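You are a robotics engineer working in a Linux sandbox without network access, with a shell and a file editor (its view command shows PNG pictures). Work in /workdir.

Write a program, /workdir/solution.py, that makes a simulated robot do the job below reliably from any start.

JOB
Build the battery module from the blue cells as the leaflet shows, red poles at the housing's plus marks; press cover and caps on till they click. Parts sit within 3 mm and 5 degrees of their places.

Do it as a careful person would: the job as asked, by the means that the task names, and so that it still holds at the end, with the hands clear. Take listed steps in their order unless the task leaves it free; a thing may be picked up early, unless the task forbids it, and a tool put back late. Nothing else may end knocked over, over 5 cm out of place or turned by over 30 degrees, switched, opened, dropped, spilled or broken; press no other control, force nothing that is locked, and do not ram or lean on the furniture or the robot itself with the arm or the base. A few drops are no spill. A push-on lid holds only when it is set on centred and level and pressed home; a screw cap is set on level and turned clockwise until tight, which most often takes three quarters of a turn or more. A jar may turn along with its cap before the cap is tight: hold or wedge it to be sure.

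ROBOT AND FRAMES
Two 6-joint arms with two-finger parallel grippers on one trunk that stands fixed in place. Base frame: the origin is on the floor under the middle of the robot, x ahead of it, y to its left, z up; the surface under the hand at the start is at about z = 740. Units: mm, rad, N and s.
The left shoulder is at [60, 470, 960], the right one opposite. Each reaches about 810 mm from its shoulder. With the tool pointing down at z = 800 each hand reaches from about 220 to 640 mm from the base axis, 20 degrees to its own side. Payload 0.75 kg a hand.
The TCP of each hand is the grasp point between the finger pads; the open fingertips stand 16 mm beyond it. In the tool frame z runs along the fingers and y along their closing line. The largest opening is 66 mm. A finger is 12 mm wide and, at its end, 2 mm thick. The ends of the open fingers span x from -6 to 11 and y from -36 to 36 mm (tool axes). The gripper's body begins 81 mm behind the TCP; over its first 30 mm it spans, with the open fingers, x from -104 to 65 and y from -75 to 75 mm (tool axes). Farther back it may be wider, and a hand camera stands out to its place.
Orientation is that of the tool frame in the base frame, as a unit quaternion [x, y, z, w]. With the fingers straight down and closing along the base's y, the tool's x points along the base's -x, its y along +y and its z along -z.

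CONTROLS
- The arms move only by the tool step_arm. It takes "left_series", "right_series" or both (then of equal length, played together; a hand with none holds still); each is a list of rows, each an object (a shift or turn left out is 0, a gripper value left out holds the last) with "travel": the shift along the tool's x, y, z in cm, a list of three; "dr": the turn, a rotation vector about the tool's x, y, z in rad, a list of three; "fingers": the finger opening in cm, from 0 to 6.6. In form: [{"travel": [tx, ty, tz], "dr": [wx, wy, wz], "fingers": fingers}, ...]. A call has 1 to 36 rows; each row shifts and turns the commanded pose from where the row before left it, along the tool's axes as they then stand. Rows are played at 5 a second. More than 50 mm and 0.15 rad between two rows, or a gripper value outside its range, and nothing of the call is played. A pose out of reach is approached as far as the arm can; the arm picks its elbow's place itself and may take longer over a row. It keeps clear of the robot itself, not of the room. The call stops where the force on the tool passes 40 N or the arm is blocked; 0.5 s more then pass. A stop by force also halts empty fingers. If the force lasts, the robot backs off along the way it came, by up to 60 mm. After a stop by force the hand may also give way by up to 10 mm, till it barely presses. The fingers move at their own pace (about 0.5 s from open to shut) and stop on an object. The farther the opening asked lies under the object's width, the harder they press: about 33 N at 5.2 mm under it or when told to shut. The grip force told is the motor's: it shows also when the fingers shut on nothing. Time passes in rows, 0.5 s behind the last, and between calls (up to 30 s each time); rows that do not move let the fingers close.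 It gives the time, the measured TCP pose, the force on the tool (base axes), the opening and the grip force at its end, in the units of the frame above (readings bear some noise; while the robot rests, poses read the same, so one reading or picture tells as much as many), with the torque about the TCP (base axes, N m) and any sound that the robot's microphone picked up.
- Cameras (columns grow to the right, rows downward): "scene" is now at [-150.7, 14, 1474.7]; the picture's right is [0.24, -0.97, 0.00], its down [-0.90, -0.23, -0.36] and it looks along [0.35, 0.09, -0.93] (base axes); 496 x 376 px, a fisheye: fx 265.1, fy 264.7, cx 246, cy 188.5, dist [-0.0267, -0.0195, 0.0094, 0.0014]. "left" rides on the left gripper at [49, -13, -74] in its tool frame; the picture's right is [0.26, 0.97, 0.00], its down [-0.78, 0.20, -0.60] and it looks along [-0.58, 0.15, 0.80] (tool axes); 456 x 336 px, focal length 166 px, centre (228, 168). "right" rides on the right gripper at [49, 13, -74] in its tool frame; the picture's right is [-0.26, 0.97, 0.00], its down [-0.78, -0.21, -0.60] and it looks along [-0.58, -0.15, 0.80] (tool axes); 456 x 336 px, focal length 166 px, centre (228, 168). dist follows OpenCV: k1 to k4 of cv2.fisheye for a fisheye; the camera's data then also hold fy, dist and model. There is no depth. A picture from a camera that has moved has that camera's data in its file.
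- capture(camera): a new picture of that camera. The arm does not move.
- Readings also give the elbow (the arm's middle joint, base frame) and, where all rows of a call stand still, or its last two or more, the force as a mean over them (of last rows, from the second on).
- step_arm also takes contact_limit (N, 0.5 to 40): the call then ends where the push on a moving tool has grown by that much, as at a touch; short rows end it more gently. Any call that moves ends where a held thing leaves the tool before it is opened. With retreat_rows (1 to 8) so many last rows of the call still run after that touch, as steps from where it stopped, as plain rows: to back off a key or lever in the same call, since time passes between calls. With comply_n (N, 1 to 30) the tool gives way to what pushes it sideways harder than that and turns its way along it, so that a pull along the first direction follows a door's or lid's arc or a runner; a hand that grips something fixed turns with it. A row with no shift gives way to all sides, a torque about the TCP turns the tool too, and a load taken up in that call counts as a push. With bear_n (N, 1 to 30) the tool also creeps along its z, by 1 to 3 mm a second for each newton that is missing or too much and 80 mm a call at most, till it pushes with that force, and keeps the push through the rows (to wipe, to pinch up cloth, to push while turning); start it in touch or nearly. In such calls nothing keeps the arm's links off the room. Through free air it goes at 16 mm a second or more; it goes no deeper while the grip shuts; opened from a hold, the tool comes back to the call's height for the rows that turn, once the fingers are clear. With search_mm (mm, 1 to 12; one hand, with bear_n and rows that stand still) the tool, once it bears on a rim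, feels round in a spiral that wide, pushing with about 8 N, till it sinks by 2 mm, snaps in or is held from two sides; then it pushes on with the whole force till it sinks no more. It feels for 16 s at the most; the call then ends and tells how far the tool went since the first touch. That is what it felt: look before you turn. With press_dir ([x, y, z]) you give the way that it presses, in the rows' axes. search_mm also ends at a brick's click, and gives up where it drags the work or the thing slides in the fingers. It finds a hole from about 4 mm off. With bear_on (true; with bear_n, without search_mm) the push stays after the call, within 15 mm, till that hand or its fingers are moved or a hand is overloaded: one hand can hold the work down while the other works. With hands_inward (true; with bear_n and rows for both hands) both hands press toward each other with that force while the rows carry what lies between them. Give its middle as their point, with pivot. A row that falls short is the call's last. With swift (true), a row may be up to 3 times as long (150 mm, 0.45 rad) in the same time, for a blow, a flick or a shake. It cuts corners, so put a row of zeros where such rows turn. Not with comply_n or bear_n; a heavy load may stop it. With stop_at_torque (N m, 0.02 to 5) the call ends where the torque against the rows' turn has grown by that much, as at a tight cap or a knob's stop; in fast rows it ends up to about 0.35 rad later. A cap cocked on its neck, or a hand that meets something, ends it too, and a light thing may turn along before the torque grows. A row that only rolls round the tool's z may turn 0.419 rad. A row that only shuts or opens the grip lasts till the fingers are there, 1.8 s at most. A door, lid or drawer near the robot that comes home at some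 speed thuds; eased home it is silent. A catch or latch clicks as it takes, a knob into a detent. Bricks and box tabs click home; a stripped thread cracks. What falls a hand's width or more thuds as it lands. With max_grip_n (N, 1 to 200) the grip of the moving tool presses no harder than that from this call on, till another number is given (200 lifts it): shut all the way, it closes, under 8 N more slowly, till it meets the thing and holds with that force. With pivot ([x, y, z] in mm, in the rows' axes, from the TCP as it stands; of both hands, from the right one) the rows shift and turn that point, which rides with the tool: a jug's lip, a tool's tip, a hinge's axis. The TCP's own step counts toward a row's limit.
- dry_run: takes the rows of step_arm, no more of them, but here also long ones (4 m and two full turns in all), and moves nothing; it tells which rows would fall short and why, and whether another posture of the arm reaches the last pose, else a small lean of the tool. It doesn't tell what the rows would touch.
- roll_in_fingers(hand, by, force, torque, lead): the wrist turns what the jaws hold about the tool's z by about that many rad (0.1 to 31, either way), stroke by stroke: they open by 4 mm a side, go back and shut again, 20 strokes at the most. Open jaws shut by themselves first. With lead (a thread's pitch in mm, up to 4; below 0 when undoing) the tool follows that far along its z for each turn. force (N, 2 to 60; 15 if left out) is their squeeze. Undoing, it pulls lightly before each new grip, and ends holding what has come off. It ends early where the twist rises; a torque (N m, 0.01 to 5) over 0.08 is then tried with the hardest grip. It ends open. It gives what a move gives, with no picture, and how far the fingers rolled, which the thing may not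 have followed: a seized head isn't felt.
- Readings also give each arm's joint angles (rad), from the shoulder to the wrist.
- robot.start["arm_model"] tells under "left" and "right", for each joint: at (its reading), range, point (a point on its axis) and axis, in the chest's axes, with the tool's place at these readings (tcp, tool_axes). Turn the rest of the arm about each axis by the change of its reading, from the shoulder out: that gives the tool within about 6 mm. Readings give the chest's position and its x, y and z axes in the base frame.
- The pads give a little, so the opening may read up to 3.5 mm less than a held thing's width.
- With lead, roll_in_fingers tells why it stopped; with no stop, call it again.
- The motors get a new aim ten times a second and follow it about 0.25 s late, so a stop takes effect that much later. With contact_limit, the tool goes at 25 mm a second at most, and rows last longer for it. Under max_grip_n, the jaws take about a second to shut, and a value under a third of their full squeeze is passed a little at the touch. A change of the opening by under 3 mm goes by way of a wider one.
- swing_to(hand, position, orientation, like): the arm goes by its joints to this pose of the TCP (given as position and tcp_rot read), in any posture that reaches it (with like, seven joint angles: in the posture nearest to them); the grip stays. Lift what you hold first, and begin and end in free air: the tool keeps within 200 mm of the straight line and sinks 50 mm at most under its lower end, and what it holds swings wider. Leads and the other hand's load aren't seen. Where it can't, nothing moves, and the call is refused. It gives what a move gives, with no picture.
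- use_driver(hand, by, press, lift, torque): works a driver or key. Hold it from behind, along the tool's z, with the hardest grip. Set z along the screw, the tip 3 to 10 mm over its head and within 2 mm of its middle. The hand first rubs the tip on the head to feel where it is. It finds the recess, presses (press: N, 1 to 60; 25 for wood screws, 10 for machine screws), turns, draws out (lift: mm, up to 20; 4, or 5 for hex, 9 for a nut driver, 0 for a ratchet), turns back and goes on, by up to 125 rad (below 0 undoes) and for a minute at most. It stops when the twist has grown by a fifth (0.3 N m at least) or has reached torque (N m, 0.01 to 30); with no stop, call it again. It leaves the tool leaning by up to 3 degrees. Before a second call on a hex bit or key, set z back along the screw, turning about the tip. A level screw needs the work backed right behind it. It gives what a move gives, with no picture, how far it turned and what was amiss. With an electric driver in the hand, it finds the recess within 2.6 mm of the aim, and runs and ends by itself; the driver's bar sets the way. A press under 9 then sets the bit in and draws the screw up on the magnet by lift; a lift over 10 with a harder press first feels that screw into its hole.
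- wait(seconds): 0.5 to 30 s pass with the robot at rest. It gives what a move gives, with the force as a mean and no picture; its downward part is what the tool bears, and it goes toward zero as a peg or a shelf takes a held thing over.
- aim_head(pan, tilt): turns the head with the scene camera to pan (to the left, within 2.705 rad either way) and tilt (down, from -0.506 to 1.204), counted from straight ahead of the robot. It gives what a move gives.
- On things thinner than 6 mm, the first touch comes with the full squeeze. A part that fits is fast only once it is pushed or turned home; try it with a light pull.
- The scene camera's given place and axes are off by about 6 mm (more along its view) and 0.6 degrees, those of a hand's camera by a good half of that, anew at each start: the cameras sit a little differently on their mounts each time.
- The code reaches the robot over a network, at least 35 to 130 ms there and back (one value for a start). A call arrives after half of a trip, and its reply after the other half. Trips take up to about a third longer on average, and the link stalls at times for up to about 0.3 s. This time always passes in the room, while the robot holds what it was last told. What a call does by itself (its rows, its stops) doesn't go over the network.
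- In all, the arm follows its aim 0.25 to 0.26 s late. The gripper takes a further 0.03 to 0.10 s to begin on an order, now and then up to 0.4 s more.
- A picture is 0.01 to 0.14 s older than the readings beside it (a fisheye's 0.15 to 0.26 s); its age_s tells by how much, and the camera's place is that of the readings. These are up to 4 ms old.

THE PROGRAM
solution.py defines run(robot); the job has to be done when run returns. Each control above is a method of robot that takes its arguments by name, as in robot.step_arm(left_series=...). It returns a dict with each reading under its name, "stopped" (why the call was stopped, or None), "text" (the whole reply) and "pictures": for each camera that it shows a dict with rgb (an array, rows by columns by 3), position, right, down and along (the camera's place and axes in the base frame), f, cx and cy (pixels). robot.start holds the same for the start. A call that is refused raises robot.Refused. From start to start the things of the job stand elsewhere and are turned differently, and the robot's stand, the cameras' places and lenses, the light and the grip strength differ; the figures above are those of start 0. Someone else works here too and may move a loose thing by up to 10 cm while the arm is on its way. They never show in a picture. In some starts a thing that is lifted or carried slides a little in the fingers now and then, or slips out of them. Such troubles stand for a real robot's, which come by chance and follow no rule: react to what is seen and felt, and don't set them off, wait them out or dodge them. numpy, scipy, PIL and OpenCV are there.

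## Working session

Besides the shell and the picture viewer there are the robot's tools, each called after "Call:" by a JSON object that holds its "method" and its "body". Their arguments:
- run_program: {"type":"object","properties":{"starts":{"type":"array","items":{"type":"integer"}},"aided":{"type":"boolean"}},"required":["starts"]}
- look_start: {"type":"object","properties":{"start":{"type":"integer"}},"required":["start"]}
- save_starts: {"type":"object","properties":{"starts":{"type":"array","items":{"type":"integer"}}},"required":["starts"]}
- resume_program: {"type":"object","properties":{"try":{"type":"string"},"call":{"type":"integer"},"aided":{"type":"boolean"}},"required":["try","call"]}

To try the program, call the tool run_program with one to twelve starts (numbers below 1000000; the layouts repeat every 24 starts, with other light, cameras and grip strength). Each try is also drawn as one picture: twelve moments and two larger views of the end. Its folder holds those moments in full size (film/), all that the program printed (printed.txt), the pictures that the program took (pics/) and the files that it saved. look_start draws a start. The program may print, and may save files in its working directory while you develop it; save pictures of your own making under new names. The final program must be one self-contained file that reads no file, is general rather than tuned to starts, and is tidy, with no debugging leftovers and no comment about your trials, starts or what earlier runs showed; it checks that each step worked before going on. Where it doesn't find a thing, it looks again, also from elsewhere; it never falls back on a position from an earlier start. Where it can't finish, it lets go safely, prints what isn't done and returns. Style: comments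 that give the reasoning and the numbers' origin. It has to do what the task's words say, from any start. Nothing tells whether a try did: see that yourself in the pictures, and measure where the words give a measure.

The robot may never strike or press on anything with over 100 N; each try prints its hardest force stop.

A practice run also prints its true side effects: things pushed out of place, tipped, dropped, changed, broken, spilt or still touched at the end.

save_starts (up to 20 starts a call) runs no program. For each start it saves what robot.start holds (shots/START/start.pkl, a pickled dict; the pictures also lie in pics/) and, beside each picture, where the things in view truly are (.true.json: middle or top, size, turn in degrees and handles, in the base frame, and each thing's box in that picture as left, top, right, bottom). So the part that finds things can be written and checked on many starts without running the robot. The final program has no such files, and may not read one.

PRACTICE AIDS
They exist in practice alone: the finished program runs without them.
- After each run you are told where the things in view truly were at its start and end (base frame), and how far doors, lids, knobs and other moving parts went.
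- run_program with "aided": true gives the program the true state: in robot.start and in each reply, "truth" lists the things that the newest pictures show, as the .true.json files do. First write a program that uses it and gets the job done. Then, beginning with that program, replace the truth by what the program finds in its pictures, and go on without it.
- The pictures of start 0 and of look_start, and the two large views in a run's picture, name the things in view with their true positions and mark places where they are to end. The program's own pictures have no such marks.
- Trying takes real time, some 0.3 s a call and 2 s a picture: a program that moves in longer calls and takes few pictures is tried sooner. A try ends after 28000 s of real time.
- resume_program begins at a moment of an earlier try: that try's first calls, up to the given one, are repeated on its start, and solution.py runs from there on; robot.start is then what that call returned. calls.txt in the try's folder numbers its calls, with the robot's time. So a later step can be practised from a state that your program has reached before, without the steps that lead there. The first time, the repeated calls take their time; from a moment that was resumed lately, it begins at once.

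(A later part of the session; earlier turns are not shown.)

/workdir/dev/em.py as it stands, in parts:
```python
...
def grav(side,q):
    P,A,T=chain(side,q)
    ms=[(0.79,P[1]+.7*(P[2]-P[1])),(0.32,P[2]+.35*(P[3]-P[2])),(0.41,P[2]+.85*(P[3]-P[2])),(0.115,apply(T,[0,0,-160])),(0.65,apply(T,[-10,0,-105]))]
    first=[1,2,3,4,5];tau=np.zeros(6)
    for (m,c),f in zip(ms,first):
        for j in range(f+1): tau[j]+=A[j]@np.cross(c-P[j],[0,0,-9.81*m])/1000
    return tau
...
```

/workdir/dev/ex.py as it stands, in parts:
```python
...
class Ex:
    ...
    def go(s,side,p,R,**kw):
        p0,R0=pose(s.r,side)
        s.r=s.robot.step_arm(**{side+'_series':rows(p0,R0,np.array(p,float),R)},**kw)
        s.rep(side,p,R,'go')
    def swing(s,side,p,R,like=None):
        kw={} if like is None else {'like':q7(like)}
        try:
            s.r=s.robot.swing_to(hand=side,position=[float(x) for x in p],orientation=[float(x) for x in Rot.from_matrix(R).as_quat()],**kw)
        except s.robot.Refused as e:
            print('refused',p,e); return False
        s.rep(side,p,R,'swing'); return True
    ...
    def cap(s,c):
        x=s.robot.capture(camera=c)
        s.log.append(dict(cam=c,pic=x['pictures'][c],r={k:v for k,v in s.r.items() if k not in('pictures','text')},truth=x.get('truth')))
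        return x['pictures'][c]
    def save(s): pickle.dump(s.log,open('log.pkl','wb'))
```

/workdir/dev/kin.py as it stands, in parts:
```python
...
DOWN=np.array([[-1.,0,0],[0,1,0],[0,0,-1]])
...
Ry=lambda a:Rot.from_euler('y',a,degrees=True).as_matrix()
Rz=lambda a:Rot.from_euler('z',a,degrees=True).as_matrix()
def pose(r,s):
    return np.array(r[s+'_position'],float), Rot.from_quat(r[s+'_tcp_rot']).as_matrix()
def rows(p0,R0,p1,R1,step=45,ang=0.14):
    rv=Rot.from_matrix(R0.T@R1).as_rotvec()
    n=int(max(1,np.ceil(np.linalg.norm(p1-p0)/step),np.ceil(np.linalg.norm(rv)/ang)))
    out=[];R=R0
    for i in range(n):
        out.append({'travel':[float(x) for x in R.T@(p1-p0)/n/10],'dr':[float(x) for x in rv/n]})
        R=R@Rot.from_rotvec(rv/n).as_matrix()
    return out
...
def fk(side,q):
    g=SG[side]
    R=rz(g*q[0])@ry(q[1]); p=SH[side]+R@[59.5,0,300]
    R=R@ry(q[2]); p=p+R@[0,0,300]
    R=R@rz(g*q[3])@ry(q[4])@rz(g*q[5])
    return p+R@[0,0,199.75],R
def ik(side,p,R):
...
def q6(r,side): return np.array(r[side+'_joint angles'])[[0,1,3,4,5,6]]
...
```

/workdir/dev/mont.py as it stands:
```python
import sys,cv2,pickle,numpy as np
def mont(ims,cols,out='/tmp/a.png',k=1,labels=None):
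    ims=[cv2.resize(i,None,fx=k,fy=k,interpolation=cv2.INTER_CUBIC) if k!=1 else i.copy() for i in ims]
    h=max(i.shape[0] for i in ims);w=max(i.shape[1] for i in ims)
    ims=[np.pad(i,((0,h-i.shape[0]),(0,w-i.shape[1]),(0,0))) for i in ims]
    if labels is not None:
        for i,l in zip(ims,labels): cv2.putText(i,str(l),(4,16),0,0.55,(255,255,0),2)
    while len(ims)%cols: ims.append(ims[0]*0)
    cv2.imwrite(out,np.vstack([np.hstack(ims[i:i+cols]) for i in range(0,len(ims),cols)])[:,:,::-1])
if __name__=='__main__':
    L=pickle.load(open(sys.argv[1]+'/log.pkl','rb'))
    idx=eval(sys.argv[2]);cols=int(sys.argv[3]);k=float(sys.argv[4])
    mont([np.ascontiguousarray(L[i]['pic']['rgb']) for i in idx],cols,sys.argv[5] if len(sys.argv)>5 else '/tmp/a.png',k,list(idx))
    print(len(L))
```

View /tmp/a.png

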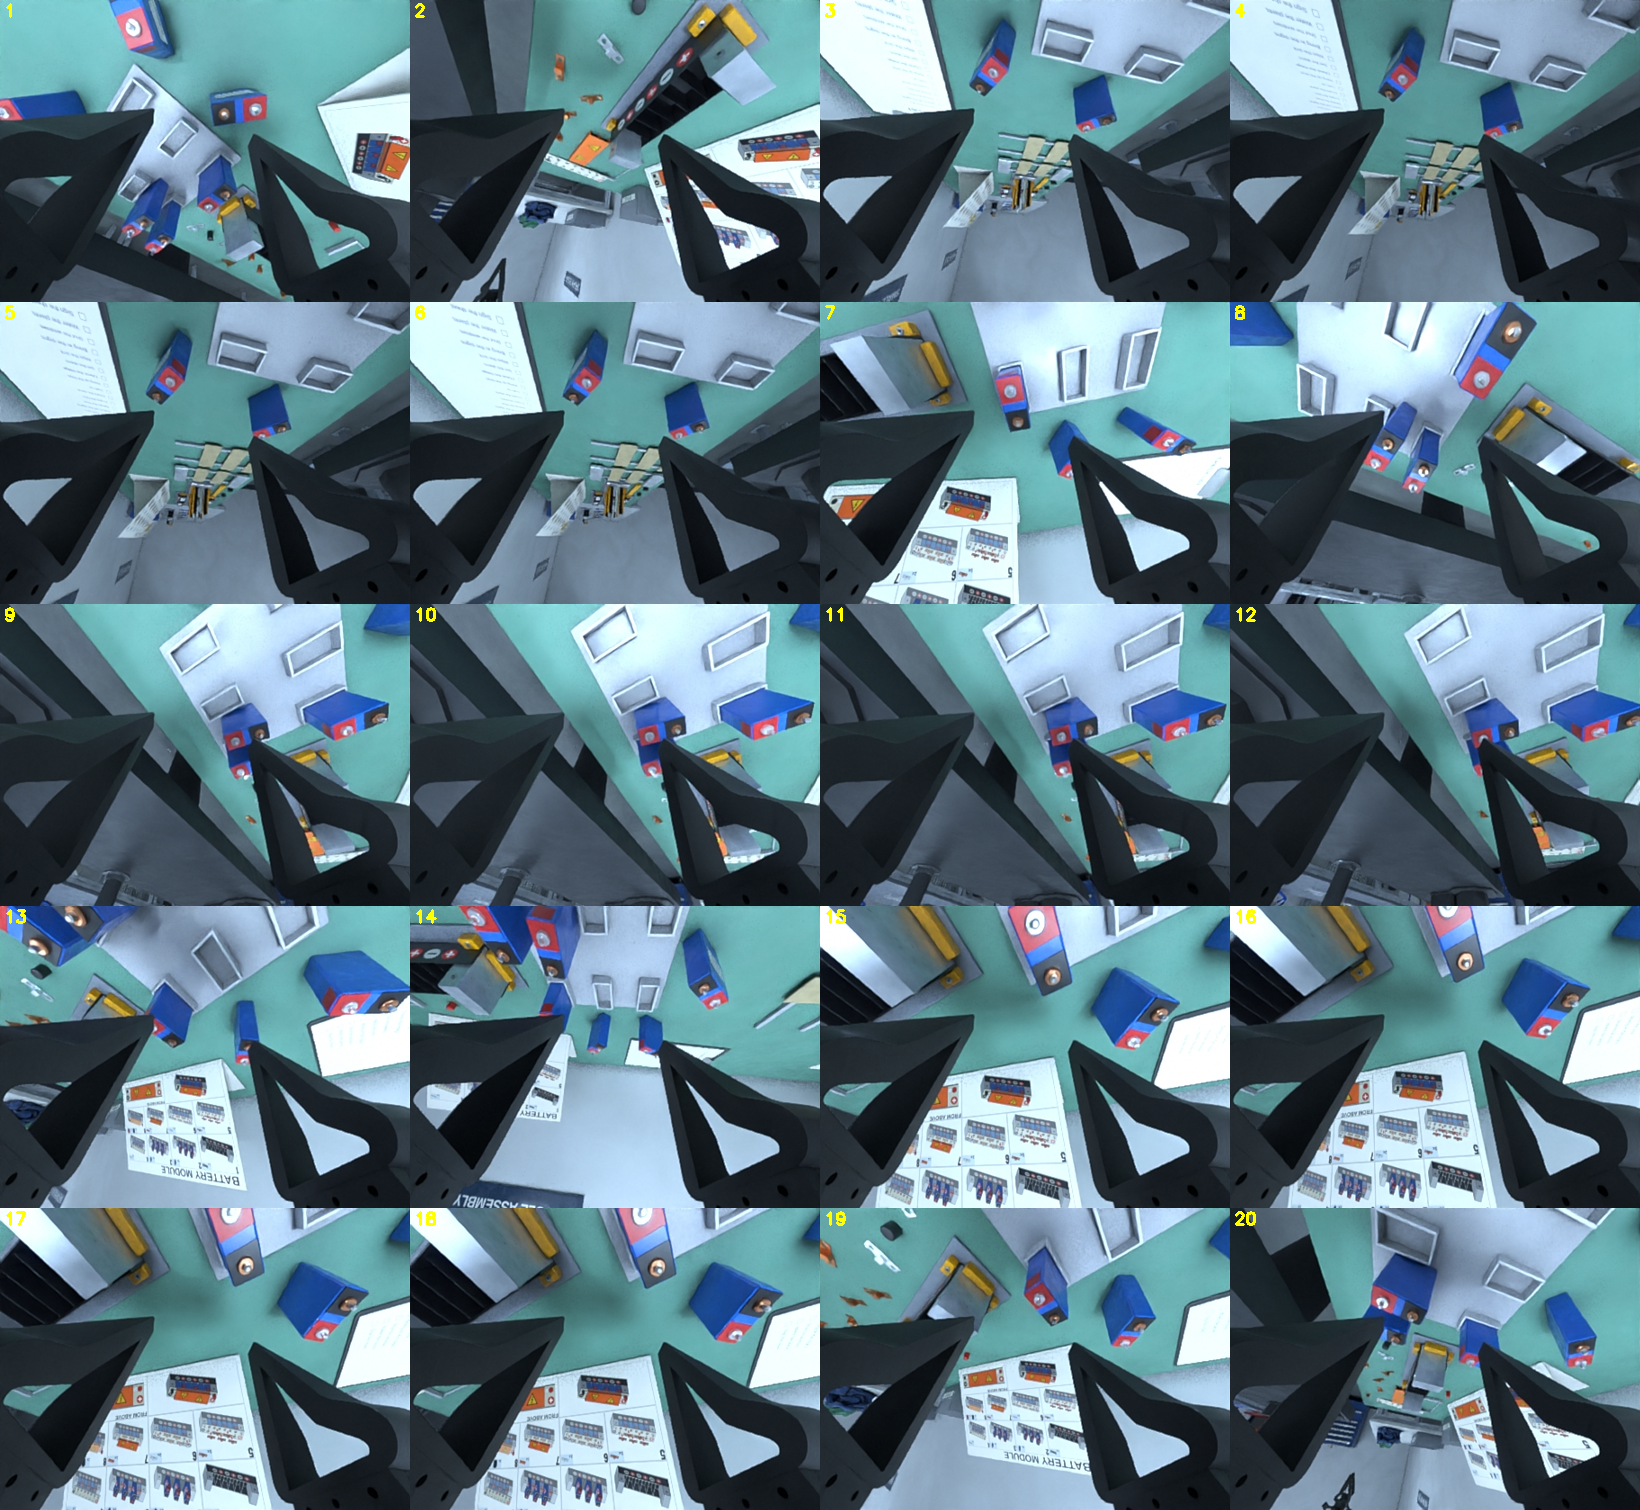

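```bash
cd /workdir/dev; cat > plot.py <<'EOF'
import numpy as np,cv2
COL=[(200,0,0),(0,140,0),(0,0,220),(200,120,0),(150,0,150),(0,140,140),(90,90,90)]
def plot(series,title='',w=260,h=220,line=False):
    im=np.full((h,w,3),255,np.uint8)
    X=np.concatenate([s[0] for s in series]);Y=np.concatenate([s[1] for s in series])
    x0,x1,y0,y1=X.min(),X.max()+1e-9,Y.min(),Y.max()+1e-9
    f=lambda x,y:(int(30+(x-x0)/(x1-x0)*(w-38)),int(h-18-(y-y0)/(y1-y0)*(h-36)))
    cv2.line(im,f(x0,0),f(x1,0),(190,190,190));cv2.line(im,f(0,y0),f(0,y1),(190,190,190))
    for k,(x,y) in enumerate(series):
        P=[f(a,b) for a,b in zip(x,y)]
        for p in P: cv2.circle(im,p,1,COL[k%7],-1)
        if line: cv2.polylines(im,[np.array(P)],False,COL[k%7])
    t=lambda s,p:cv2.putText(im,s,p,0,.36,(0,0,0))
    t(title,(70,11));t('%.3g'%y1,(0,20));t('%.3g'%y0,(0,h-18));t('%.3g'%x0,(26,h-4));t('%.3g'%x1,(w-36,h-4))
    return im
EOF
cat > fr.py <<'EOF'
from em import *
from plot import plot
from mont import mont
A=[]
for s in (4,1,5,8,14,29):
    st=pickle.load(open(f'../runs/007_start{s}/steps.pkl','rb'));E=[]
    for side in('left','right'):
        sw=[x for x in st if x['side']==side]
        qp=None
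        for a,x in zip(sw[::2],sw[1::2]):
            q=q6(x['r'],side);qc=min(ik(side,x['p'],x['R']),key=lambda a:np.abs(a-q).max())
            if qp is not None: E.append((q-qc,qc-qp,grav(side,q),q-q6(a['r'],side),np.full(6,a['tag']=='big')))
            qp=qc
    E=np.array(E);A.append(E);print(s,np.abs(E[:,3]).max(0)*1e3)
ims=[]
for j in range(6): ims.append(plot([(E[E[:,4,j]>0,1,j],E[E[:,4,j]>0,0,j]*1e3) for E in A],f'j{j+1} err vs big move'))
for j in range(6): ims.append(plot([(E[E[:,4,j]==0,1,j]*1e3,E[E[:,4,j]==0,0,j]*1e3) for E in A],'err vs small move'))
for j in range(6): ims.append(plot([(E[:,2,j],E[:,0,j]*1e3) for E in A],'err vs tau'))
mont(ims,6)
EOF
python3 fr.py
```

```text
4 [ 2.  7. 11.  7.  7.  5.]
1 [ 4.  5. 10.  8.  9. 12.]
5 [ 5.  5.  7. 11.  7.  9.]
8 [ 4.  5. 12. 10.  5.  9.]
14 [ 2.  4.  9.  7.  7. 12.]
29 [ 4.  6.  9. 11.  7.  7.]
```

View /tmp/a.png

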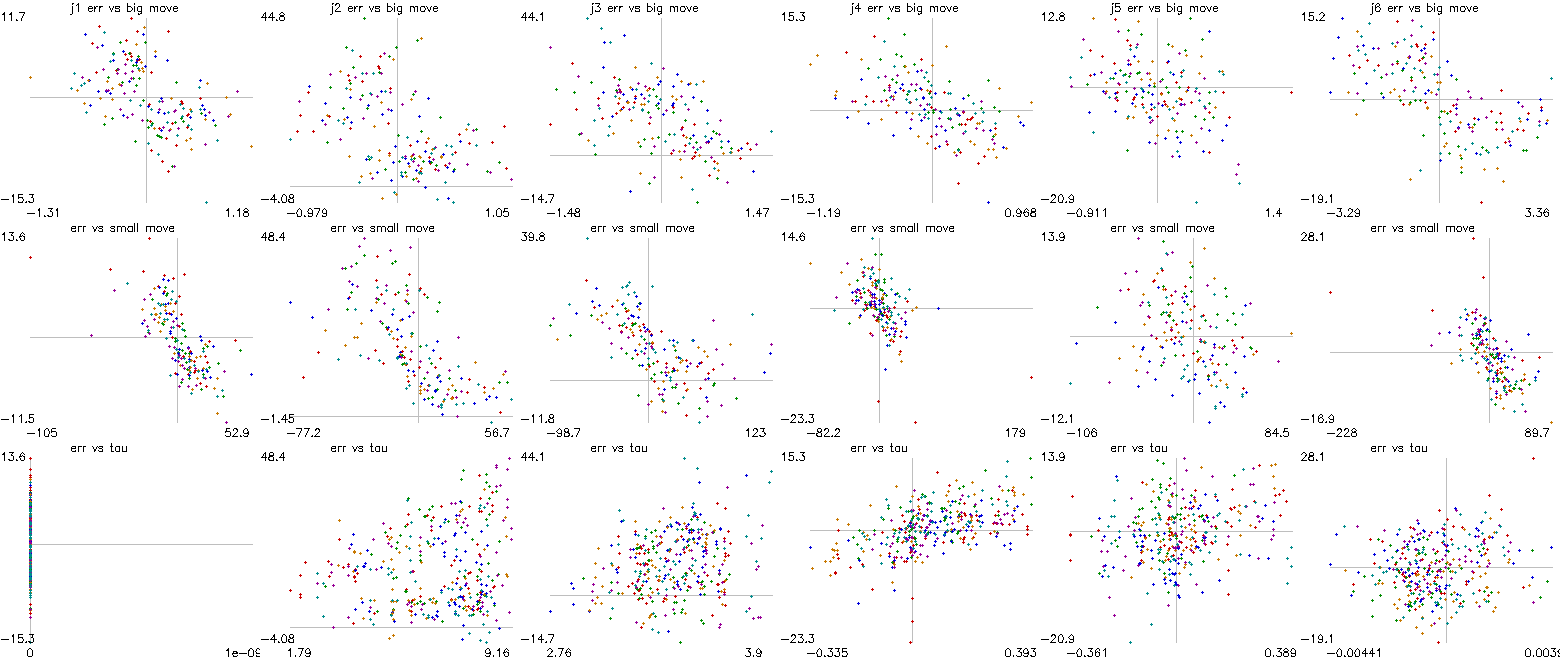

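```bash
cd /workdir
cat > solution.py <<'EOF'
import sys; sys.path.insert(0,'/workdir/dev')
from ex import *
def run(robot):
    e=Ex(robot);log=[]
    Q={}
    for side,g in(('left',1),('right',-1)):
        e.go(side,[300,g*450,1050],DOWN)
    for side,g in(('left',1),('right',-1)):
        p=np.array([470,g*200,950.]);R=Rz(90*g)@Ry(20)@DOWN
        e.swing(side,p,R);q=q6(e.r,side);Q[side]=min(ik(side,p,R),key=lambda a:np.abs(a-q).max())
    def mv(dqs,tag):
        kw={}
        for side in Q:
            rw=[]
            for dq in dqs:
                p0,R0=fk(side,Q[side]);Q[side]=Q[side]+dq;p1,R1=fk(side,Q[side])
                rw+=rows(p0,R0,p1,R1,1e3,10)
            kw[side+'_series']=rw
        r=robot.step_arm(**kw)
        log.append(dict(tag=tag,Q=dict(Q),r={k:v for k,v in r.items() if k not in('pictures','truth')}))
    one=np.ones(6);Z=0*one
    for k in range(4): mv([Z],'zero')
    for sg in(1,-1,1):
        for k in range(22): mv([sg*.003*one],'ramp')
    for k in range(4): mv([Z],'zero')
    rng=np.random.default_rng(0)
    for k in range(12):
        d=rng.choice([-1,1],6)*.008
        mv([-5*d,Z]+[d]*5,'slow');mv([Z],'zero')
    for k in range(10):
        A=np.array([.02,.04,.04,.02,.02,.02])*rng.choice([-1,1],6);seq=[Z]
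        for a in(1,-.8,.6,-.45,.3,-.2,.1): seq+=[a*A]*2
        mv(list(np.diff(seq+[Z],axis=0)),'dither')
    pickle.dump(log,open('log.pkl','wb'))
EOF
```

```text
(no output)
```

Call:
{"method": "run_program", "body": {"starts": [4], "aided": true}}

```text
start 4: the program crashed; ended at 105 s after 105 calls; force stops 0; side effects: none; picture: runs/008_start4/film.png
truly, at the start (base frame, mm): blue cell middle [345.0, 220.0, 797.0], turned -90.0 degrees; blue cell middle [360.0, 270.0, 797.0], turned -99.0 degrees; blue cell middle [407.0, 456.0, 791.0], turned 139.0 degrees; blue cell middle [485.0, 220.0, 797.0], turned -90.0 degrees; blue cell middle [586.0, 285.0, 791.0], turned 51.0 degrees; blue cell middle [581.0, 416.0, 791.0], turned -33.0 degrees; busbar carrier middle [411.0, -397.0, 756.0], turned 178.0 degrees; copper strap middle [252.0, -353.0, 745.0], turned 70.0 degrees; copper strap middle [303.0, -153.0, 745.0], turned 42.0 degrees; copper strap middle [308.0, -248.0, 745.0], turned 111.0 degrees; copper strap middle [332.0, -79.0, 745.0], turned -141.0 degrees; copper strap middle [264.0, -54.0, 745.0], turned -78.0 degrees; silver strap middle [318.0, 123.0, 745.0], turned 149.0 degrees; silver strap middle [324.0, 17.0, 745.0], turned -16.0 degrees; busbar cover middle [395.0, -254.0, 748.0], turned 88.0 degrees; red pole cap middle [557.0, -112.0, 750.0], turned 30.0 degrees
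truly, at the end (base frame, mm): blue cell middle [345.0, 220.0, 797.0], turned -90.0 degrees; blue cell middle [360.0, 270.0, 797.0], turned -99.0 degrees; blue cell middle [407.0, 456.0, 791.0], turned 139.0 degrees; blue cell middle [485.0, 220.0, 797.0], turned -90.0 degrees; blue cell middle [586.0, 285.0, 791.0], turned 51.0 degrees; blue cell middle [581.0, 416.0, 791.0], turned -33.0 degrees; busbar carrier middle [411.0, -397.0, 756.0], turned 178.0 degrees; copper strap middle [252.0, -353.0, 745.0], turned 70.0 degrees; copper strap middle [303.0, -153.0, 745.0], turned 42.0 degrees; copper strap middle [308.0, -248.0, 745.0], turned 111.0 degrees; copper strap middle [332.0, -79.0, 745.0], turned -141.0 degrees; copper strap middle [264.0, -54.0, 745.0], turned -78.0 degrees; silver strap middle [318.0, 123.0, 745.0], turned 149.0 degrees; silver strap middle [324.0, 17.0, 745.0], turned -16.0 degrees; busbar cover middle [395.0, -254.0, 748.0], turned 88.0 degrees; red pole cap middle [557.0, -112.0, 750.0], turned 30.0 degrees
go left goal [ 300  450 1050] err [-0.8 -1.6 -0.1] [-1.03  0.11  0.23] None [4.1, -0.9, 2.5] q [ 0.07 -0.39  2.    0.02  1.54  0.08] t 2.2
go right goal [ 300 -450 1050] err [ 2.7  2.1 -1.2] [ 0.69  0.11 -0.11] None [6.3, 1.3, 2.7] q [ 0.08 -0.38  1.99  0.01  1.53  0.08] t 4.1
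swing left goal [470. 200. 950.] err [-3.5  5.2 -9.4] [ 1.21  1.2  -0.21] None [-9.5, 5.8, -1.1] q [0.45 0.39 1.47 0.33 1.18 1.91] t 6.2
swing right goal [ 470. -200.  950.] err [-3.  -4.9 -9.4] [-0.78  0.96  0.17] None [-8.5, -6.1, -1.4] q [0.45 0.39 1.47 0.34 1.17 1.91] t 8.3
Traceback (most recent call last):
  File "solution.py", line 33, in run
    mv(list(np.diff(seq+[Z],axis=0)),'dither')
    ~~^^^^^^^^^^^^^^^^^^^^^^^^^^^^^^^^^^^^^^^^
  File "solution.py", line 19, in mv
    r=robot.step_arm(**kw)
Refused: row 3 steps farther than a row can; nothing moved
```

```bash
cd /workdir; sed -i 's/A=np.array(\[.02,.04,.04,.02,.02,.02\])/A=np.array([.012,.024,.024,.012,.012,.012])/' solution.py
```

```text
(no output)
```

Call:
{"method": "run_program", "body": {"starts": [4], "aided": true}}

```text
start 4: the program ran to its end; ended at 134 s after 112 calls; force stops 0; side effects: none; picture: runs/009_start4/film.png
truly, at the start (base frame, mm): blue cell middle [345.0, 220.0, 797.0], turned -90.0 degrees; blue cell middle [360.0, 270.0, 797.0], turned -99.0 degrees; blue cell middle [407.0, 456.0, 791.0], turned 139.0 degrees; blue cell middle [485.0, 220.0, 797.0], turned -90.0 degrees; blue cell middle [586.0, 285.0, 791.0], turned 51.0 degrees; blue cell middle [581.0, 416.0, 791.0], turned -33.0 degrees; busbar carrier middle [411.0, -397.0, 756.0], turned 178.0 degrees; copper strap middle [252.0, -353.0, 745.0], turned 70.0 degrees; copper strap middle [303.0, -153.0, 745.0], turned 42.0 degrees; copper strap middle [308.0, -248.0, 745.0], turned 111.0 degrees; copper strap middle [332.0, -79.0, 745.0], turned -141.0 degrees; copper strap middle [264.0, -54.0, 745.0], turned -78.0 degrees; silver strap middle [318.0, 123.0, 745.0], turned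 149.0 degrees; silver strap middle [324.0, 17.0, 745.0], turned -16.0 degrees; busbar cover middle [395.0, -254.0, 748.0], turned 88.0 degrees; red pole cap middle [557.0, -112.0, 750.0], turned 30.0 degrees
truly, at the end (base frame, mm): blue cell middle [345.0, 220.0, 797.0], turned -90.0 degrees; blue cell middle [360.0, 270.0, 797.0], turned -99.0 degrees; blue cell middle [407.0, 456.0, 791.0], turned 139.0 degrees; blue cell middle [485.0, 220.0, 797.0], turned -90.0 degrees; blue cell middle [586.0, 285.0, 791.0], turned 51.0 degrees; blue cell middle [581.0, 416.0, 791.0], turned -33.0 degrees; busbar carrier middle [411.0, -397.0, 756.0], turned 178.0 degrees; copper strap middle [252.0, -353.0, 745.0], turned 70.0 degrees; copper strap middle [303.0, -153.0, 745.0], turned 42.0 degrees; copper strap middle [308.0, -248.0, 745.0], turned 111.0 degrees; copper strap middle [332.0, -79.0, 745.0], turned -141.0 degrees; copper strap middle [264.0, -54.0, 745.0], turned -78.0 degrees; silver strap middle [318.0, 123.0, 745.0], turned 149.0 degrees; silver strap middle [324.0, 17.0, 745.0], turned -16.0 degrees; busbar cover middle [395.0, -254.0, 748.0], turned 88.0 degrees; red pole cap middle [557.0, -112.0, 750.0], turned 30.0 degrees
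go left goal [ 300  450 1050] err [-0.5 -2.3 -0.3] [-0.69  0.11  0.11] None [4.2, -1.1, 2.5] q [ 0.08 -0.39  2.    0.01  1.54  0.08] t 2.2
go right goal [ 300 -450 1050] err [ 2.8  1.7 -1. ] [0.69 0.11 0.  ] None [6.6, 0.8, 2.4] q [ 0.08 -0.38  1.99  0.01  1.53  0.08] t 4.1
swing left goal [470. 200. 950.] err [-3.1  5.5 -8.9] [ 0.8   0.94 -0.25] None [-8.8, 5.9, -0.2] q [0.45 0.39 1.47 0.34 1.17 1.9 ] t 6.2
swing right goal [ 470. -200.  950.] err [-3.5 -4.5 -9.3] [-1.04  1.    0.42] None [-9.3, -6.1, -0.8] q [0.45 0.39 1.47 0.33 1.17 1.91] t 8.3
```

```bash
cd /workdir/dev; cat > fr2.py <<'EOF'
from em import *
from plot import plot
from mont import mont
L=pickle.load(open(sys.argv[1]+'/log.pkl','rb'))
ims=[]
for side in('left','right'):
    C=np.array([l['Q'][side] for l in L]);Q=np.array([q6(l['r'],side) for l in L]);tag=np.array([l['tag'] for l in L])
    for j in range(6): ims.append(plot([((C[:74,j]-C[0,j])*1e3,(Q[:74,j]-C[0,j])*1e3)],f'{side} j{j+1}',line=True))
    for j in range(6): ims.append(plot([(np.arange(len(C)),(Q[:,j]-C[:,j])*1e3)],f'{side} err j{j+1}',line=True))
mont(ims,6)
EOF
python3 fr2.py ../runs/009_start4
```

```text
(no output)
```

View /tmp/a.png

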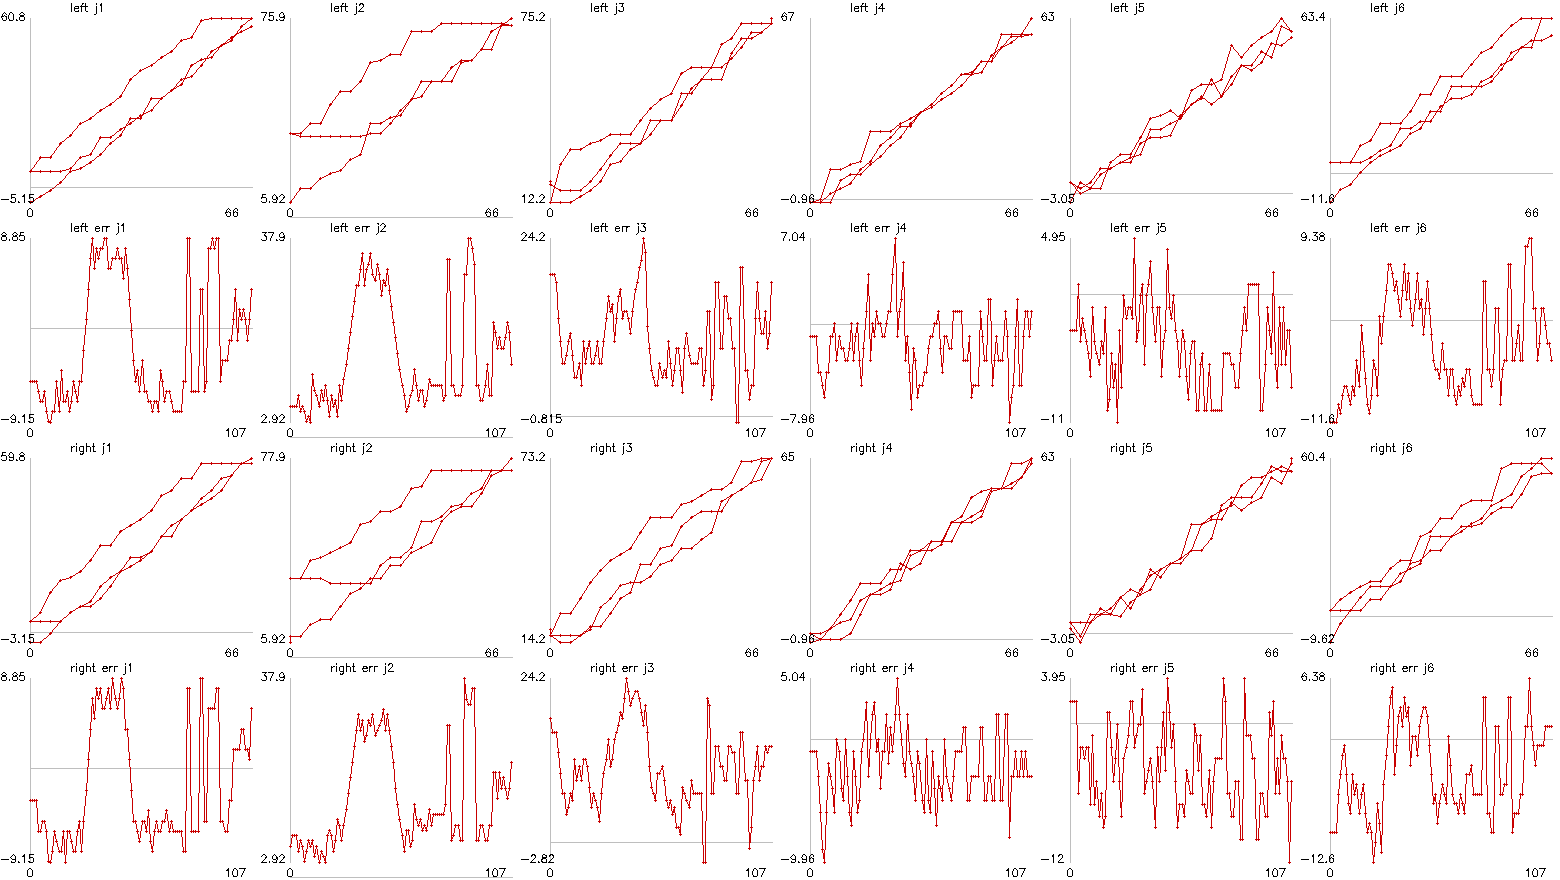

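```bash
cd /workdir/dev; cat > fr3.py <<'EOF'
from em import *
L=pickle.load(open(sys.argv[1]+'/log.pkl','rb'))
for side in('left','right'):
    C=np.array([l['Q'][side] for l in L]);Q=np.array([q6(l['r'],side) for l in L]);tag=np.array([l['tag'] for l in L])
    E=[]
    for l in L:
        p,R=pose(l['r'],side);pc,Rc=fk(side,l['Q'][side]);E.append(np.r_[p-pc,np.degrees(Rot.from_matrix(R@Rc.T).as_rotvec())])
    E=np.array(E)
    for a,b in((6,26),(37,48),(59,70)):
        e=E[a:b];d=(Q-C)[a:b]*1e3
        print(side,a,b,'mean',e.mean(0),'sd',e.std(0),'| q',d.mean(0),d.std(0))
    e=np.vstack([(Q-C)[a:b]-(Q-C)[a:b].mean(0) for a,b in((6,26),(37,48),(59,70))])
    print(np.corrcoef(e.T));print('lag1',[np.corrcoef(e[1:,j],e[:-1,j])[0,1].round(2) for j in range(6)])
    print('dither',E[tag=='dither'].mean(0),E[tag=='dither'].std(0),(Q-C)[tag=='dither'].mean(0)*1e3,(Q-C)[tag=='dither'].std(0)*1e3)
    print(np.c_[E[:12],(Q-C)[:12]*1e3]);print(np.c_[E[74:86],(Q-C)[74:86]*1e3])
print([l['r']['time_s'] for l in L[:12]])
EOF
python3 fr3.py ../runs/009_start4
```

```text
left 6 26 mean [ 0.93  3.84 -5.56  0.44  0.27  0.13] sd [0.44 0.67 0.85 0.13 0.21 0.14] | q [-6.9   6.67  7.88 -2.41 -5.4  -6.57] [1.41 2.43 1.82 1.72 2.74 2.97]
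left 37 48 mean [ -6.8   -0.07 -20.03   1.27   2.48  -0.18] sd [0.55 0.48 0.85 0.15 0.15 0.13] | q [ 6.76 31.1  17.09  1.5  -1.23  2.2 ] [1.08 2.08 4.21 2.78 3.07 2.12]
left 59 70 mean [ 1.01  3.47 -6.34  0.34  0.28  0.13] sd [0.64 0.35 0.59 0.07 0.17 0.12] | q [-6.79  9.1   7.37 -0.96 -7.78 -7.62] [1.23 1.9  2.25 1.41 2.56 1.48]
[[ 1.    0.2  -0.24 -0.39  0.01  0.55]
 [ 0.2   1.   -0.55  0.02  0.61  0.33]
 [-0.24 -0.55  1.    0.16 -0.65 -0.34]
 [-0.39  0.02  0.16  1.   -0.33 -0.29]
 [ 0.01  0.61 -0.65 -0.33  1.    0.27]
 [ 0.55  0.33 -0.34 -0.29  0.27  1.  ]]
lag1 [np.float64(0.11), np.float64(0.14), np.float64(0.46), np.float64(0.16), np.float64(0.12), np.float64(0.24)]
dither [ -3.72   2.02 -11.95   0.92   1.31  -0.01] [0.87 0.61 0.67 0.1  0.13 0.13] [ 1.25 18.62 12.38 -1.26 -4.05 -1.22] [1.62 2.37 3.92 2.61 3.16 2.37]
[[ -2.6    4.8   -9.     0.8    0.94  -0.25  -5.15   5.92  19.18  -0.96  -3.05 -11.62]
 [ -2.4    4.6   -8.9    0.72   0.86  -0.23  -5.15   5.92  19.18  -0.96  -3.05 -11.62]
 [ -2.4    4.6   -8.9    0.72   0.86  -0.23  -5.15   5.92  19.18  -0.96  -3.05 -11.62]
 [ -2.3    4.5   -8.9    0.72   0.86  -0.23  -5.15   5.92  18.18  -0.96  -3.05 -11.62]
 [ -1.39   4.35  -8.2    0.73   0.86  -0.16  -6.15   7.92  13.18  -3.96   0.95  -9.62]
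 [  0.73   4.99  -6.21   0.57   0.36  -0.07  -7.15   4.92  10.18  -3.96  -4.05 -10.62]
 [  0.87   4.81  -5.84   0.58   0.33  -0.16  -7.15   5.92   7.18  -4.96  -2.05  -8.62]
 [  1.12   4.62  -4.99   0.59   0.16  -0.05  -6.15   4.92   7.18  -5.96  -3.05  -7.62]
 [  0.88   4.31  -4.36   0.52   0.08   0.04  -8.15   2.92   8.18  -3.96  -4.05  -7.62]
 [  1.26   4.98  -4.94   0.44   0.16   0.1   -9.15   3.92  10.18  -3.96  -5.05  -8.62]
 [  1.34   4.33  -4.34   0.37   0.07   0.2   -9.15   2.92  11.18  -0.96  -7.05  -9.62]
 [  0.14   4.57  -7.66   0.59   0.78   0.06  -8.15  11.92   8.18  -0.96  -1.05  -7.62]]
[[  0.72   2.78  -4.43   0.48   0.34   0.62  -5.15   6.92   4.18  -2.96  -5.05   4.38]
 [  0.62   2.98  -4.93   0.45   0.49   0.52  -5.15   7.92   6.18  -2.96  -5.05   4.38]
 [ -7.48   0.28 -19.83   1.43   2.11  -0.83   8.85  33.92  14.18  -2.96  -5.05  -5.62]
 [ -7.28   0.18 -19.43   1.37   2.05  -0.65   8.85  33.92  14.18  -0.96  -5.05  -5.62]
 [  2.32   3.18  -5.43   0.49  -0.     0.02  -6.15   9.92   2.18  -5.96  -6.05  -7.62]
 [  1.62   3.68  -6.23   0.56   0.26   0.05  -6.15   9.92   4.18  -4.96  -6.05  -5.62]
 [ -1.58   5.28  -9.23   0.95   0.82   0.5   -6.15   7.92  18.18  -4.96  -8.05   1.38]
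 [ -1.58   5.08  -9.23   0.79   0.82   0.51  -6.15   7.92  18.18  -4.96  -8.05   1.38]
 [ -3.18  -0.42  -6.63   0.24   0.55  -0.62   3.85   7.92   9.18   1.04  -5.05  -9.62]
 [ -3.48   0.28  -7.13   0.5    0.66  -0.5    3.85   9.92   9.18  -0.96  -3.05  -5.62]
 [ -3.98   6.08 -18.93   1.54   2.1    0.14  -6.15  30.92  16.18  -2.96  -1.05  -4.62]
 [ -3.88   5.88 -18.63   1.38   2.1    0.16  -5.15  30.92  16.18  -2.96  -3.05  -4.62]]
right 6 26 mean [ 0.91 -4.32 -5.34 -0.49  0.28 -0.07] sd [0.71 0.38 0.68 0.16 0.18 0.18] | q [-7.15  6.12  7.83 -4.06 -4.1  -6.87] [1.34 2.23 2.71 2.77 3.09 3.11]
right 37 48 mean [ -7.05  -0.18 -20.01  -1.27   2.42   0.18] sd [0.81 0.52 0.57 0.12 0.17 0.13] | q [ 6.67 29.19 20.55  0.59 -3.14  1.38] [1.64 1.6  2.23 2.27 3.26 1.95]
right 59 70 mean [ 0.95 -3.45 -6.56 -0.52  0.41 -0.07] sd [0.59 0.42 0.88 0.15 0.16 0.15] | q [-5.79 10.47  5.28 -3.5  -4.78 -5.62] [0.98 1.88 2.5  1.83 2.89 1.6 ]
[[ 1.    0.21  0.08 -0.52  0.01  0.28]
 [ 0.21  1.   -0.5  -0.23  0.62 -0.18]
 [ 0.08 -0.5   1.    0.25 -0.62  0.04]
 [-0.52 -0.23  0.25  1.   -0.3  -0.52]
 [ 0.01  0.62 -0.62 -0.3   1.    0.04]
 [ 0.28 -0.18  0.04 -0.52  0.04  1.  ]]
lag1 [np.float64(0.25), np.float64(0.07), np.float64(0.48), np.float64(0.22), np.float64(0.14), np.float64(0.52)]
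dither [ -4.16  -1.59 -11.85  -0.95   1.28   0.12] [0.73 0.29 1.03 0.1  0.17 0.15] [ 2.55 18.12 12.18 -2.36 -4.25 -0.02] [1.42 2.23 1.95 0.92 3.49 1.28]
[[-3.4  -3.9  -9.   -0.78  1.09  0.36 -3.15  5.92 18.18 -0.96  1.95 -9.62]
 [-3.3  -3.8  -8.9  -0.78  1.09  0.36 -3.15  7.92 16.18 -0.96  1.95 -9.62]
 [-3.2  -3.7  -8.8  -0.78  1.09  0.36 -3.15  7.92 16.18 -0.96  1.95 -9.62]
 [-3.2  -3.7  -8.8  -0.7   1.01  0.34 -3.15  7.92 16.18 -0.96  1.95 -9.62]
 [-0.09 -4.25 -6.4  -0.56  0.42 -0.17 -6.15  4.92 13.18 -2.96 -6.05 -5.62]
 [-0.17 -4.69 -6.61 -0.67  0.48 -0.15 -6.15  6.92 10.18 -5.96 -2.05 -3.62]
 [ 0.37 -4.11 -5.64 -0.75  0.38 -0.16 -5.15  5.92  7.18 -8.96 -2.05 -1.62]
 [ 0.92 -4.22 -4.49 -0.69  0.12 -0.2  -5.15  2.92  7.18 -9.96 -3.05 -0.62]
 [ 1.38 -4.41 -4.76 -0.68  0.27 -0.17 -6.15  4.92  4.18 -5.96 -2.05 -3.62]
 [ 1.56 -4.48 -5.34 -0.45  0.34 -0.24 -9.15  6.92  5.18 -1.96 -2.05 -6.62]
 [ 1.94 -4.33 -4.84 -0.35  0.06 -0.12 -9.15  5.92  7.18 -2.96 -7.05 -7.62]
 [ 0.64 -4.67 -5.16 -0.53  0.39 -0.21 -8.15  6.92  6.18 -3.96 -1.05 -3.62]]
[[  2.22  -3.28  -4.43  -0.39   0.75  -0.65  -8.15  11.92  -2.82   1.04   3.95   4.38]
 [  1.92  -2.88  -4.83  -0.47   0.67  -0.66  -8.15  13.92  -2.82   1.04   1.95   4.38]
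 [ -8.08  -1.98 -19.23  -1.53   1.9    0.65   7.85  28.92  21.18  -4.96  -6.05  -7.62]
 [ -7.88  -1.78 -18.93  -1.37   1.89   0.63   7.85  28.92  20.18  -4.96  -6.05  -7.62]
 [  1.62  -3.48  -5.53  -0.33  -0.01  -0.04  -6.15   6.92   7.18  -2.96  -8.05  -9.62]
 [  1.42  -3.58  -5.83  -0.41   0.08  -0.01  -6.15   7.92   7.18  -2.96  -8.05  -9.62]
 [ -1.68  -5.08  -8.83  -0.78   1.    -0.57  -6.15   9.92  14.18  -2.96  -5.05   1.38]
 [ -1.68  -4.98  -8.73  -0.78   1.    -0.57  -6.15   9.92  14.18  -2.96  -5.05   1.38]
 [ -4.18   2.52  -5.73  -0.25   0.39   0.6    8.85   6.92  11.18   1.04 -10.05  -5.62]
 [ -4.08   2.32  -5.93  -0.25   0.39   0.6    8.85   6.92  11.18   1.04 -10.05  -5.62]
 [ -3.38  -5.78 -19.53  -1.67   2.4    0.08  -5.15  37.92   9.18  -4.96   3.95  -4.62]
 [ -2.38  -4.98 -18.63  -1.44   1.99  -0.01  -5.15  33.92   9.18  -4.96  -1.05  -4.62]]
[9.1, 9.8, 10.6, 11.3, 12.1, 12.8, 13.6, 14.3, 15.1, 15.8, 16.6, 17.3]
```

```bash
cd /workdir
cat > dev/lay.py <<'EOF'
import json,glob,numpy as np
def things(s):
    T=[]
    for f in sorted(glob.glob(f'/workdir/shots/{s}/pics/*.true.json')):
        for t in json.load(open(f))['things']:
            if not any(t['name']==u['name'] and np.linalg.norm(np.subtract(t['centre'],u['centre']))<4 for u in T): T.append(t)
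    return T
if __name__=='__main__':
  for s in range(24):
    T=things(s);o=[]
    for t in T:
        x,y,z=t['centre'];d=[np.linalg.norm([x-60,y-g*470,z+200-960]) for g in(1,-1)]
        n=t['name']
        tag={'blue cell':'C','module housing':'H','busbar carrier':'K','copper strap':'s','silver strap':'S','busbar cover':'V','red pole cap':'r','black pole cap':'b'}.get(n,n)
        odd=(t['tilt']!=0) or (t['foot_top_z'][0] not in(740,746)) or (tag in 'sSrbV' and t['foot_top_z'][0]!=740)
        if tag in'HKV' or odd or min(d)>570 or x>570: o.append(f"{tag}({x:.0f},{y:.0f}|{t['yaw']:.0f}"+(f" t{t['tilt']} z{t['foot_top_z'][0]:.0f}-{t['foot_top_z'][1]:.0f}" if odd else'')+(f" d{min(d):.0f}" if min(d)>570 else'')+')')
    print(s,len(T),' '.join(o))
EOF
python3 dev/lay.py
```

```text
0 16 C(395,269|-140 t8 z740-849) C(637,462|-175 d578) K(474,-289|-9 t5 z740-779) S(580,55|95 d665) V(274,-326|98) r(524,114|73 d585)
1 16 C(432,531|-78 t90 z740-766) C(648,301|-141 d613) C(653,405|-125 d597) K(577,-250|-90 t0 z752-770) s(598,-68|-116 d672) s(570,88|-127 d637) V(438,-245|-170)
2 16 C(410,433|72 t90 z740-766) C(637,221|44 d629) C(642,327|16 t90 z740-766 d599) K(346,-142|-92 t1 z740-762) s(634,-376|76 d582) V(490,-377|-79)
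3 16 C(602,336|-34) C(653,535|112 d597) K(581,-122|83 t0 z752-770 d627) s(616,152|92 d641) s(544,-116|-81 d600) V(464,-119|-83) b(607,250|33 d590) H(485,150|-90)
4 16 C(586,285|51) C(581,416|-33) K(411,-397|178 t3 z740-773) V(395,-254|88) r(557,-112|30 d613)
5 16 C(648,164|112 d664) C(573,292|-153) C(555,426|-136 t90 z740-766) K(577,-350|-90 t0 z752-770) V(313,-286|-91) r(609,-52|-88 d690)
6 16 C(282,392|20 t90 z740-766) C(613,419|-80) K(595,-54|95 t3 z740-771 d678) V(502,-211|92) r(733,331|67 d687)
7 16 C(245,228|-85 t90 z740-766) C(592,161|170 t90 z740-766 d615) C(639,227|-3 d629) C(589,341|98) K(554,-83|89 d628) s(602,-336|129) V(404,-247|-76)
8 16 C(608,154|-89 d633) C(614,459|21) K(331,-33|89) V(467,-197|-85)
9 16 C(394,438|94 t90 z740-766) C(589,60|47 d670) C(701,251|-167 d678) C(632,342|-79 d587) K(593,-257|-84 t0 z752-770 d574) s(606,-15|105 d711) V(391,-387|85)
10 16 C(687,192|-171 t90 z740-766 d686) C(684,297|176 d648) C(598,479|-79 t90 z740-766) K(398,-275|-162) s(588,-248|22 d573) V(663,-98|85 d709)
11 16 C(678,159|74 d693) C(638,239|110 d623) C(631,314|111 d593) K(577,-350|-90 t0 z752-770) s(572,14|-92 d686) s(606,-122|-180 d648) V(403,-305|-89)
12 16 C(371,114|-159 t8 z740-848) C(321,264|-73 t6 z740-848) K(541,-327|90 t0 z752-770) s(633,-224|-100 d624) s(608,-163|-6 d628) V(388,-302|-107) r(397,-6|-85 d574)
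13 16 C(342,115|-175 t90 z740-778) C(540,146|-120 t47 z739-828 d580) K(566,-319|-87 t0 z752-770) V(483,-252|-89) r(576,42|5 d670)
14 16 C(540,141|167 d583) C(619,255|155 d600) K(424,-445|5) s(686,-308|-65 d647) V(476,-245|-16)
15 16 C(245,408|-167 t90 z740-766) C(630,476|-19 d571) K(527,-200|-90 t0 z752-770) s(539,42|138 d643) V(332,-321|-56)
16 16 C(468,205|-91 t47 z739-828) K(502,-215|-93 t4 z740-775) S(552,110|-163 d610) V(425,-240|-90) r(513,7|-116 d648) H(435,49|-90)
17 16 C(365,430|-106 t90 z740-766) C(646,349|-145 t90 z740-766 d598) K(577,-350|-90 t0 z752-770) V(483,-347|-86) H(485,-50|-90 d598)
18 16 C(298,270|126 t90 z740-766) C(577,206|60 d582) C(659,300|-166 d623) K(607,-336|86 t0 z752-770) s(612,-37|91 d702) V(466,-341|-90) r(601,-130|-30 d639)
19 16 C(666,439|-1 d608) K(380,-494|1 t2 z740-761) V(507,-325|-89)
20 16 C(587,297|168 t90 z740-766) C(594,387|89) K(361,-351|-3) s(482,-72|18 d580) S(534,45|-158 d637) V(372,-208|-72)
21 16 C(586,261|-115) K(372,-236|76) s(556,-120|110 d607) S(579,106|93 d634) S(663,-132|98 d691) V(481,-144|-89)
22 16 C(468,111|130 t30 z739-847) C(274,293|7 t90 z740-766) C(569,112|-10 t7 z740-848 d623) C(566,200|-90 d575) K(312,-345|-82) s(632,-77|36 d694) V(467,-300|-82) r(412,-8|28 d581)
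23 16 C(593,179|-21 d608) C(635,299|88 d601) C(755,308|109 d714) K(335,-109|-90 t14 z740-772) s(602,-2|117 d716) S(589,-108|177 d641) V(475,-192|-87)
```

```bash
cd /workdir; cat > solution.py <<'EOF'
import sys; sys.path.insert(0,'/workdir/dev')
from ex import *
SURVEY=[(370,140,980,-15,8),(330,110,970,-125,-5),(470,250,980,-90,10),(520,110,980,-50,28),(600,230,1020,-15,22),(560,330,1020,110,-8),(540,450,1020,0,0),(350,400,990,20,-12),(300,300,990,-140,-15)]
def run(robot):
    e=Ex(robot)
    e.rep=lambda *a:None
    e.cap=e.cap
    for side,g in(('left',1),('right',-1)):
        e.go(side,[220,g*560,1080],Rz(g*30)@DOWN)
    e.r=robot.aim_head(pan=0.05,tilt=0.85);e.cap('scene')
    for side,g in(('left',1),('right',-1)):
        Q=q6(e.r,side);home=Q.copy();p,R=pose(e.r,side);e.swing(side,p,R)
        def mv(q):
            nonlocal Q,p,R
            rw=[];n=int(np.abs(q-Q).max()/.1+np.linalg.norm(fk(side,q)[0]-p)/60)+1
            for f in np.arange(1,n+1)/n:
                p1,R1=fk(side,Q+f*(q-Q));rw+=rows(p,R,p1,R1);p,R=p1,R1
            rw+=[{}]*2
            for i in range(0,len(rw),36): e.r=robot.step_arm(**{side+'_series':rw[i:i+36]})
            Q=q
            if e.r['stopped']: print(side,q,e.r['stopped'])
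        for x,y,z,yaw,tilt in SURVEY:
            mv(ik(side,np.array([x,g*y,z],float),Rz(g*yaw)@Ry(-tilt)@DOWN)[0]);e.cap(side)
        mv(home)
    e.save()
EOF
python3 -c "
from solution import *
for x,y,z,yaw,tilt in SURVEY: print(ik('left',np.array([x,y,z],float),Rz(yaw)@Ry(-tilt)@DOWN))
print(ik('left',np.array([220,560,1080.]),Rz(30)@DOWN))"
```

```text
[array([ 0.85,  0.26,  1.5 , -0.08,  1.27,  0.61])]
[array([ 0.96,  0.36,  1.39, -0.08,  1.43, -1.21])]
[array([ 0.42,  0.33,  1.4 ,  0.16,  1.34, -1.18]), array([ 0.42,  0.33,  1.4 , -2.98, -1.34,  1.96])]
[array([ 0.62,  0.5 ,  1.2 ,  0.14,  0.97, -0.3 ]), array([ 0.62,  0.5 ,  1.2 , -3.  , -0.97,  2.84])]
[array([ 0.44,  0.6 ,  0.86, -0.07,  1.3 ,  0.18])]
[array([0.23, 0.54, 0.93, 0.12, 1.6 , 2.16]), array([ 0.23,  0.54,  0.93, -3.02, -1.6 , -0.99])]
[array([ 0.04,  0.44,  1.09, -0.  ,  1.61,  0.04])]
[array([ 0.17, -0.05,  1.88,  0.1 ,  1.49,  0.5 ]), array([ 0.17, -0.05,  1.88, -3.04, -1.49, -2.64])]
[array([ 0.79, -0.21,  2.06, -0.27,  1.28, -1.57]), array([ 0.79, -0.21,  2.06,  2.87, -1.28,  1.57])]
[array([-0.51, -0.58,  2.03, -0.  ,  1.69,  0.01])]
```

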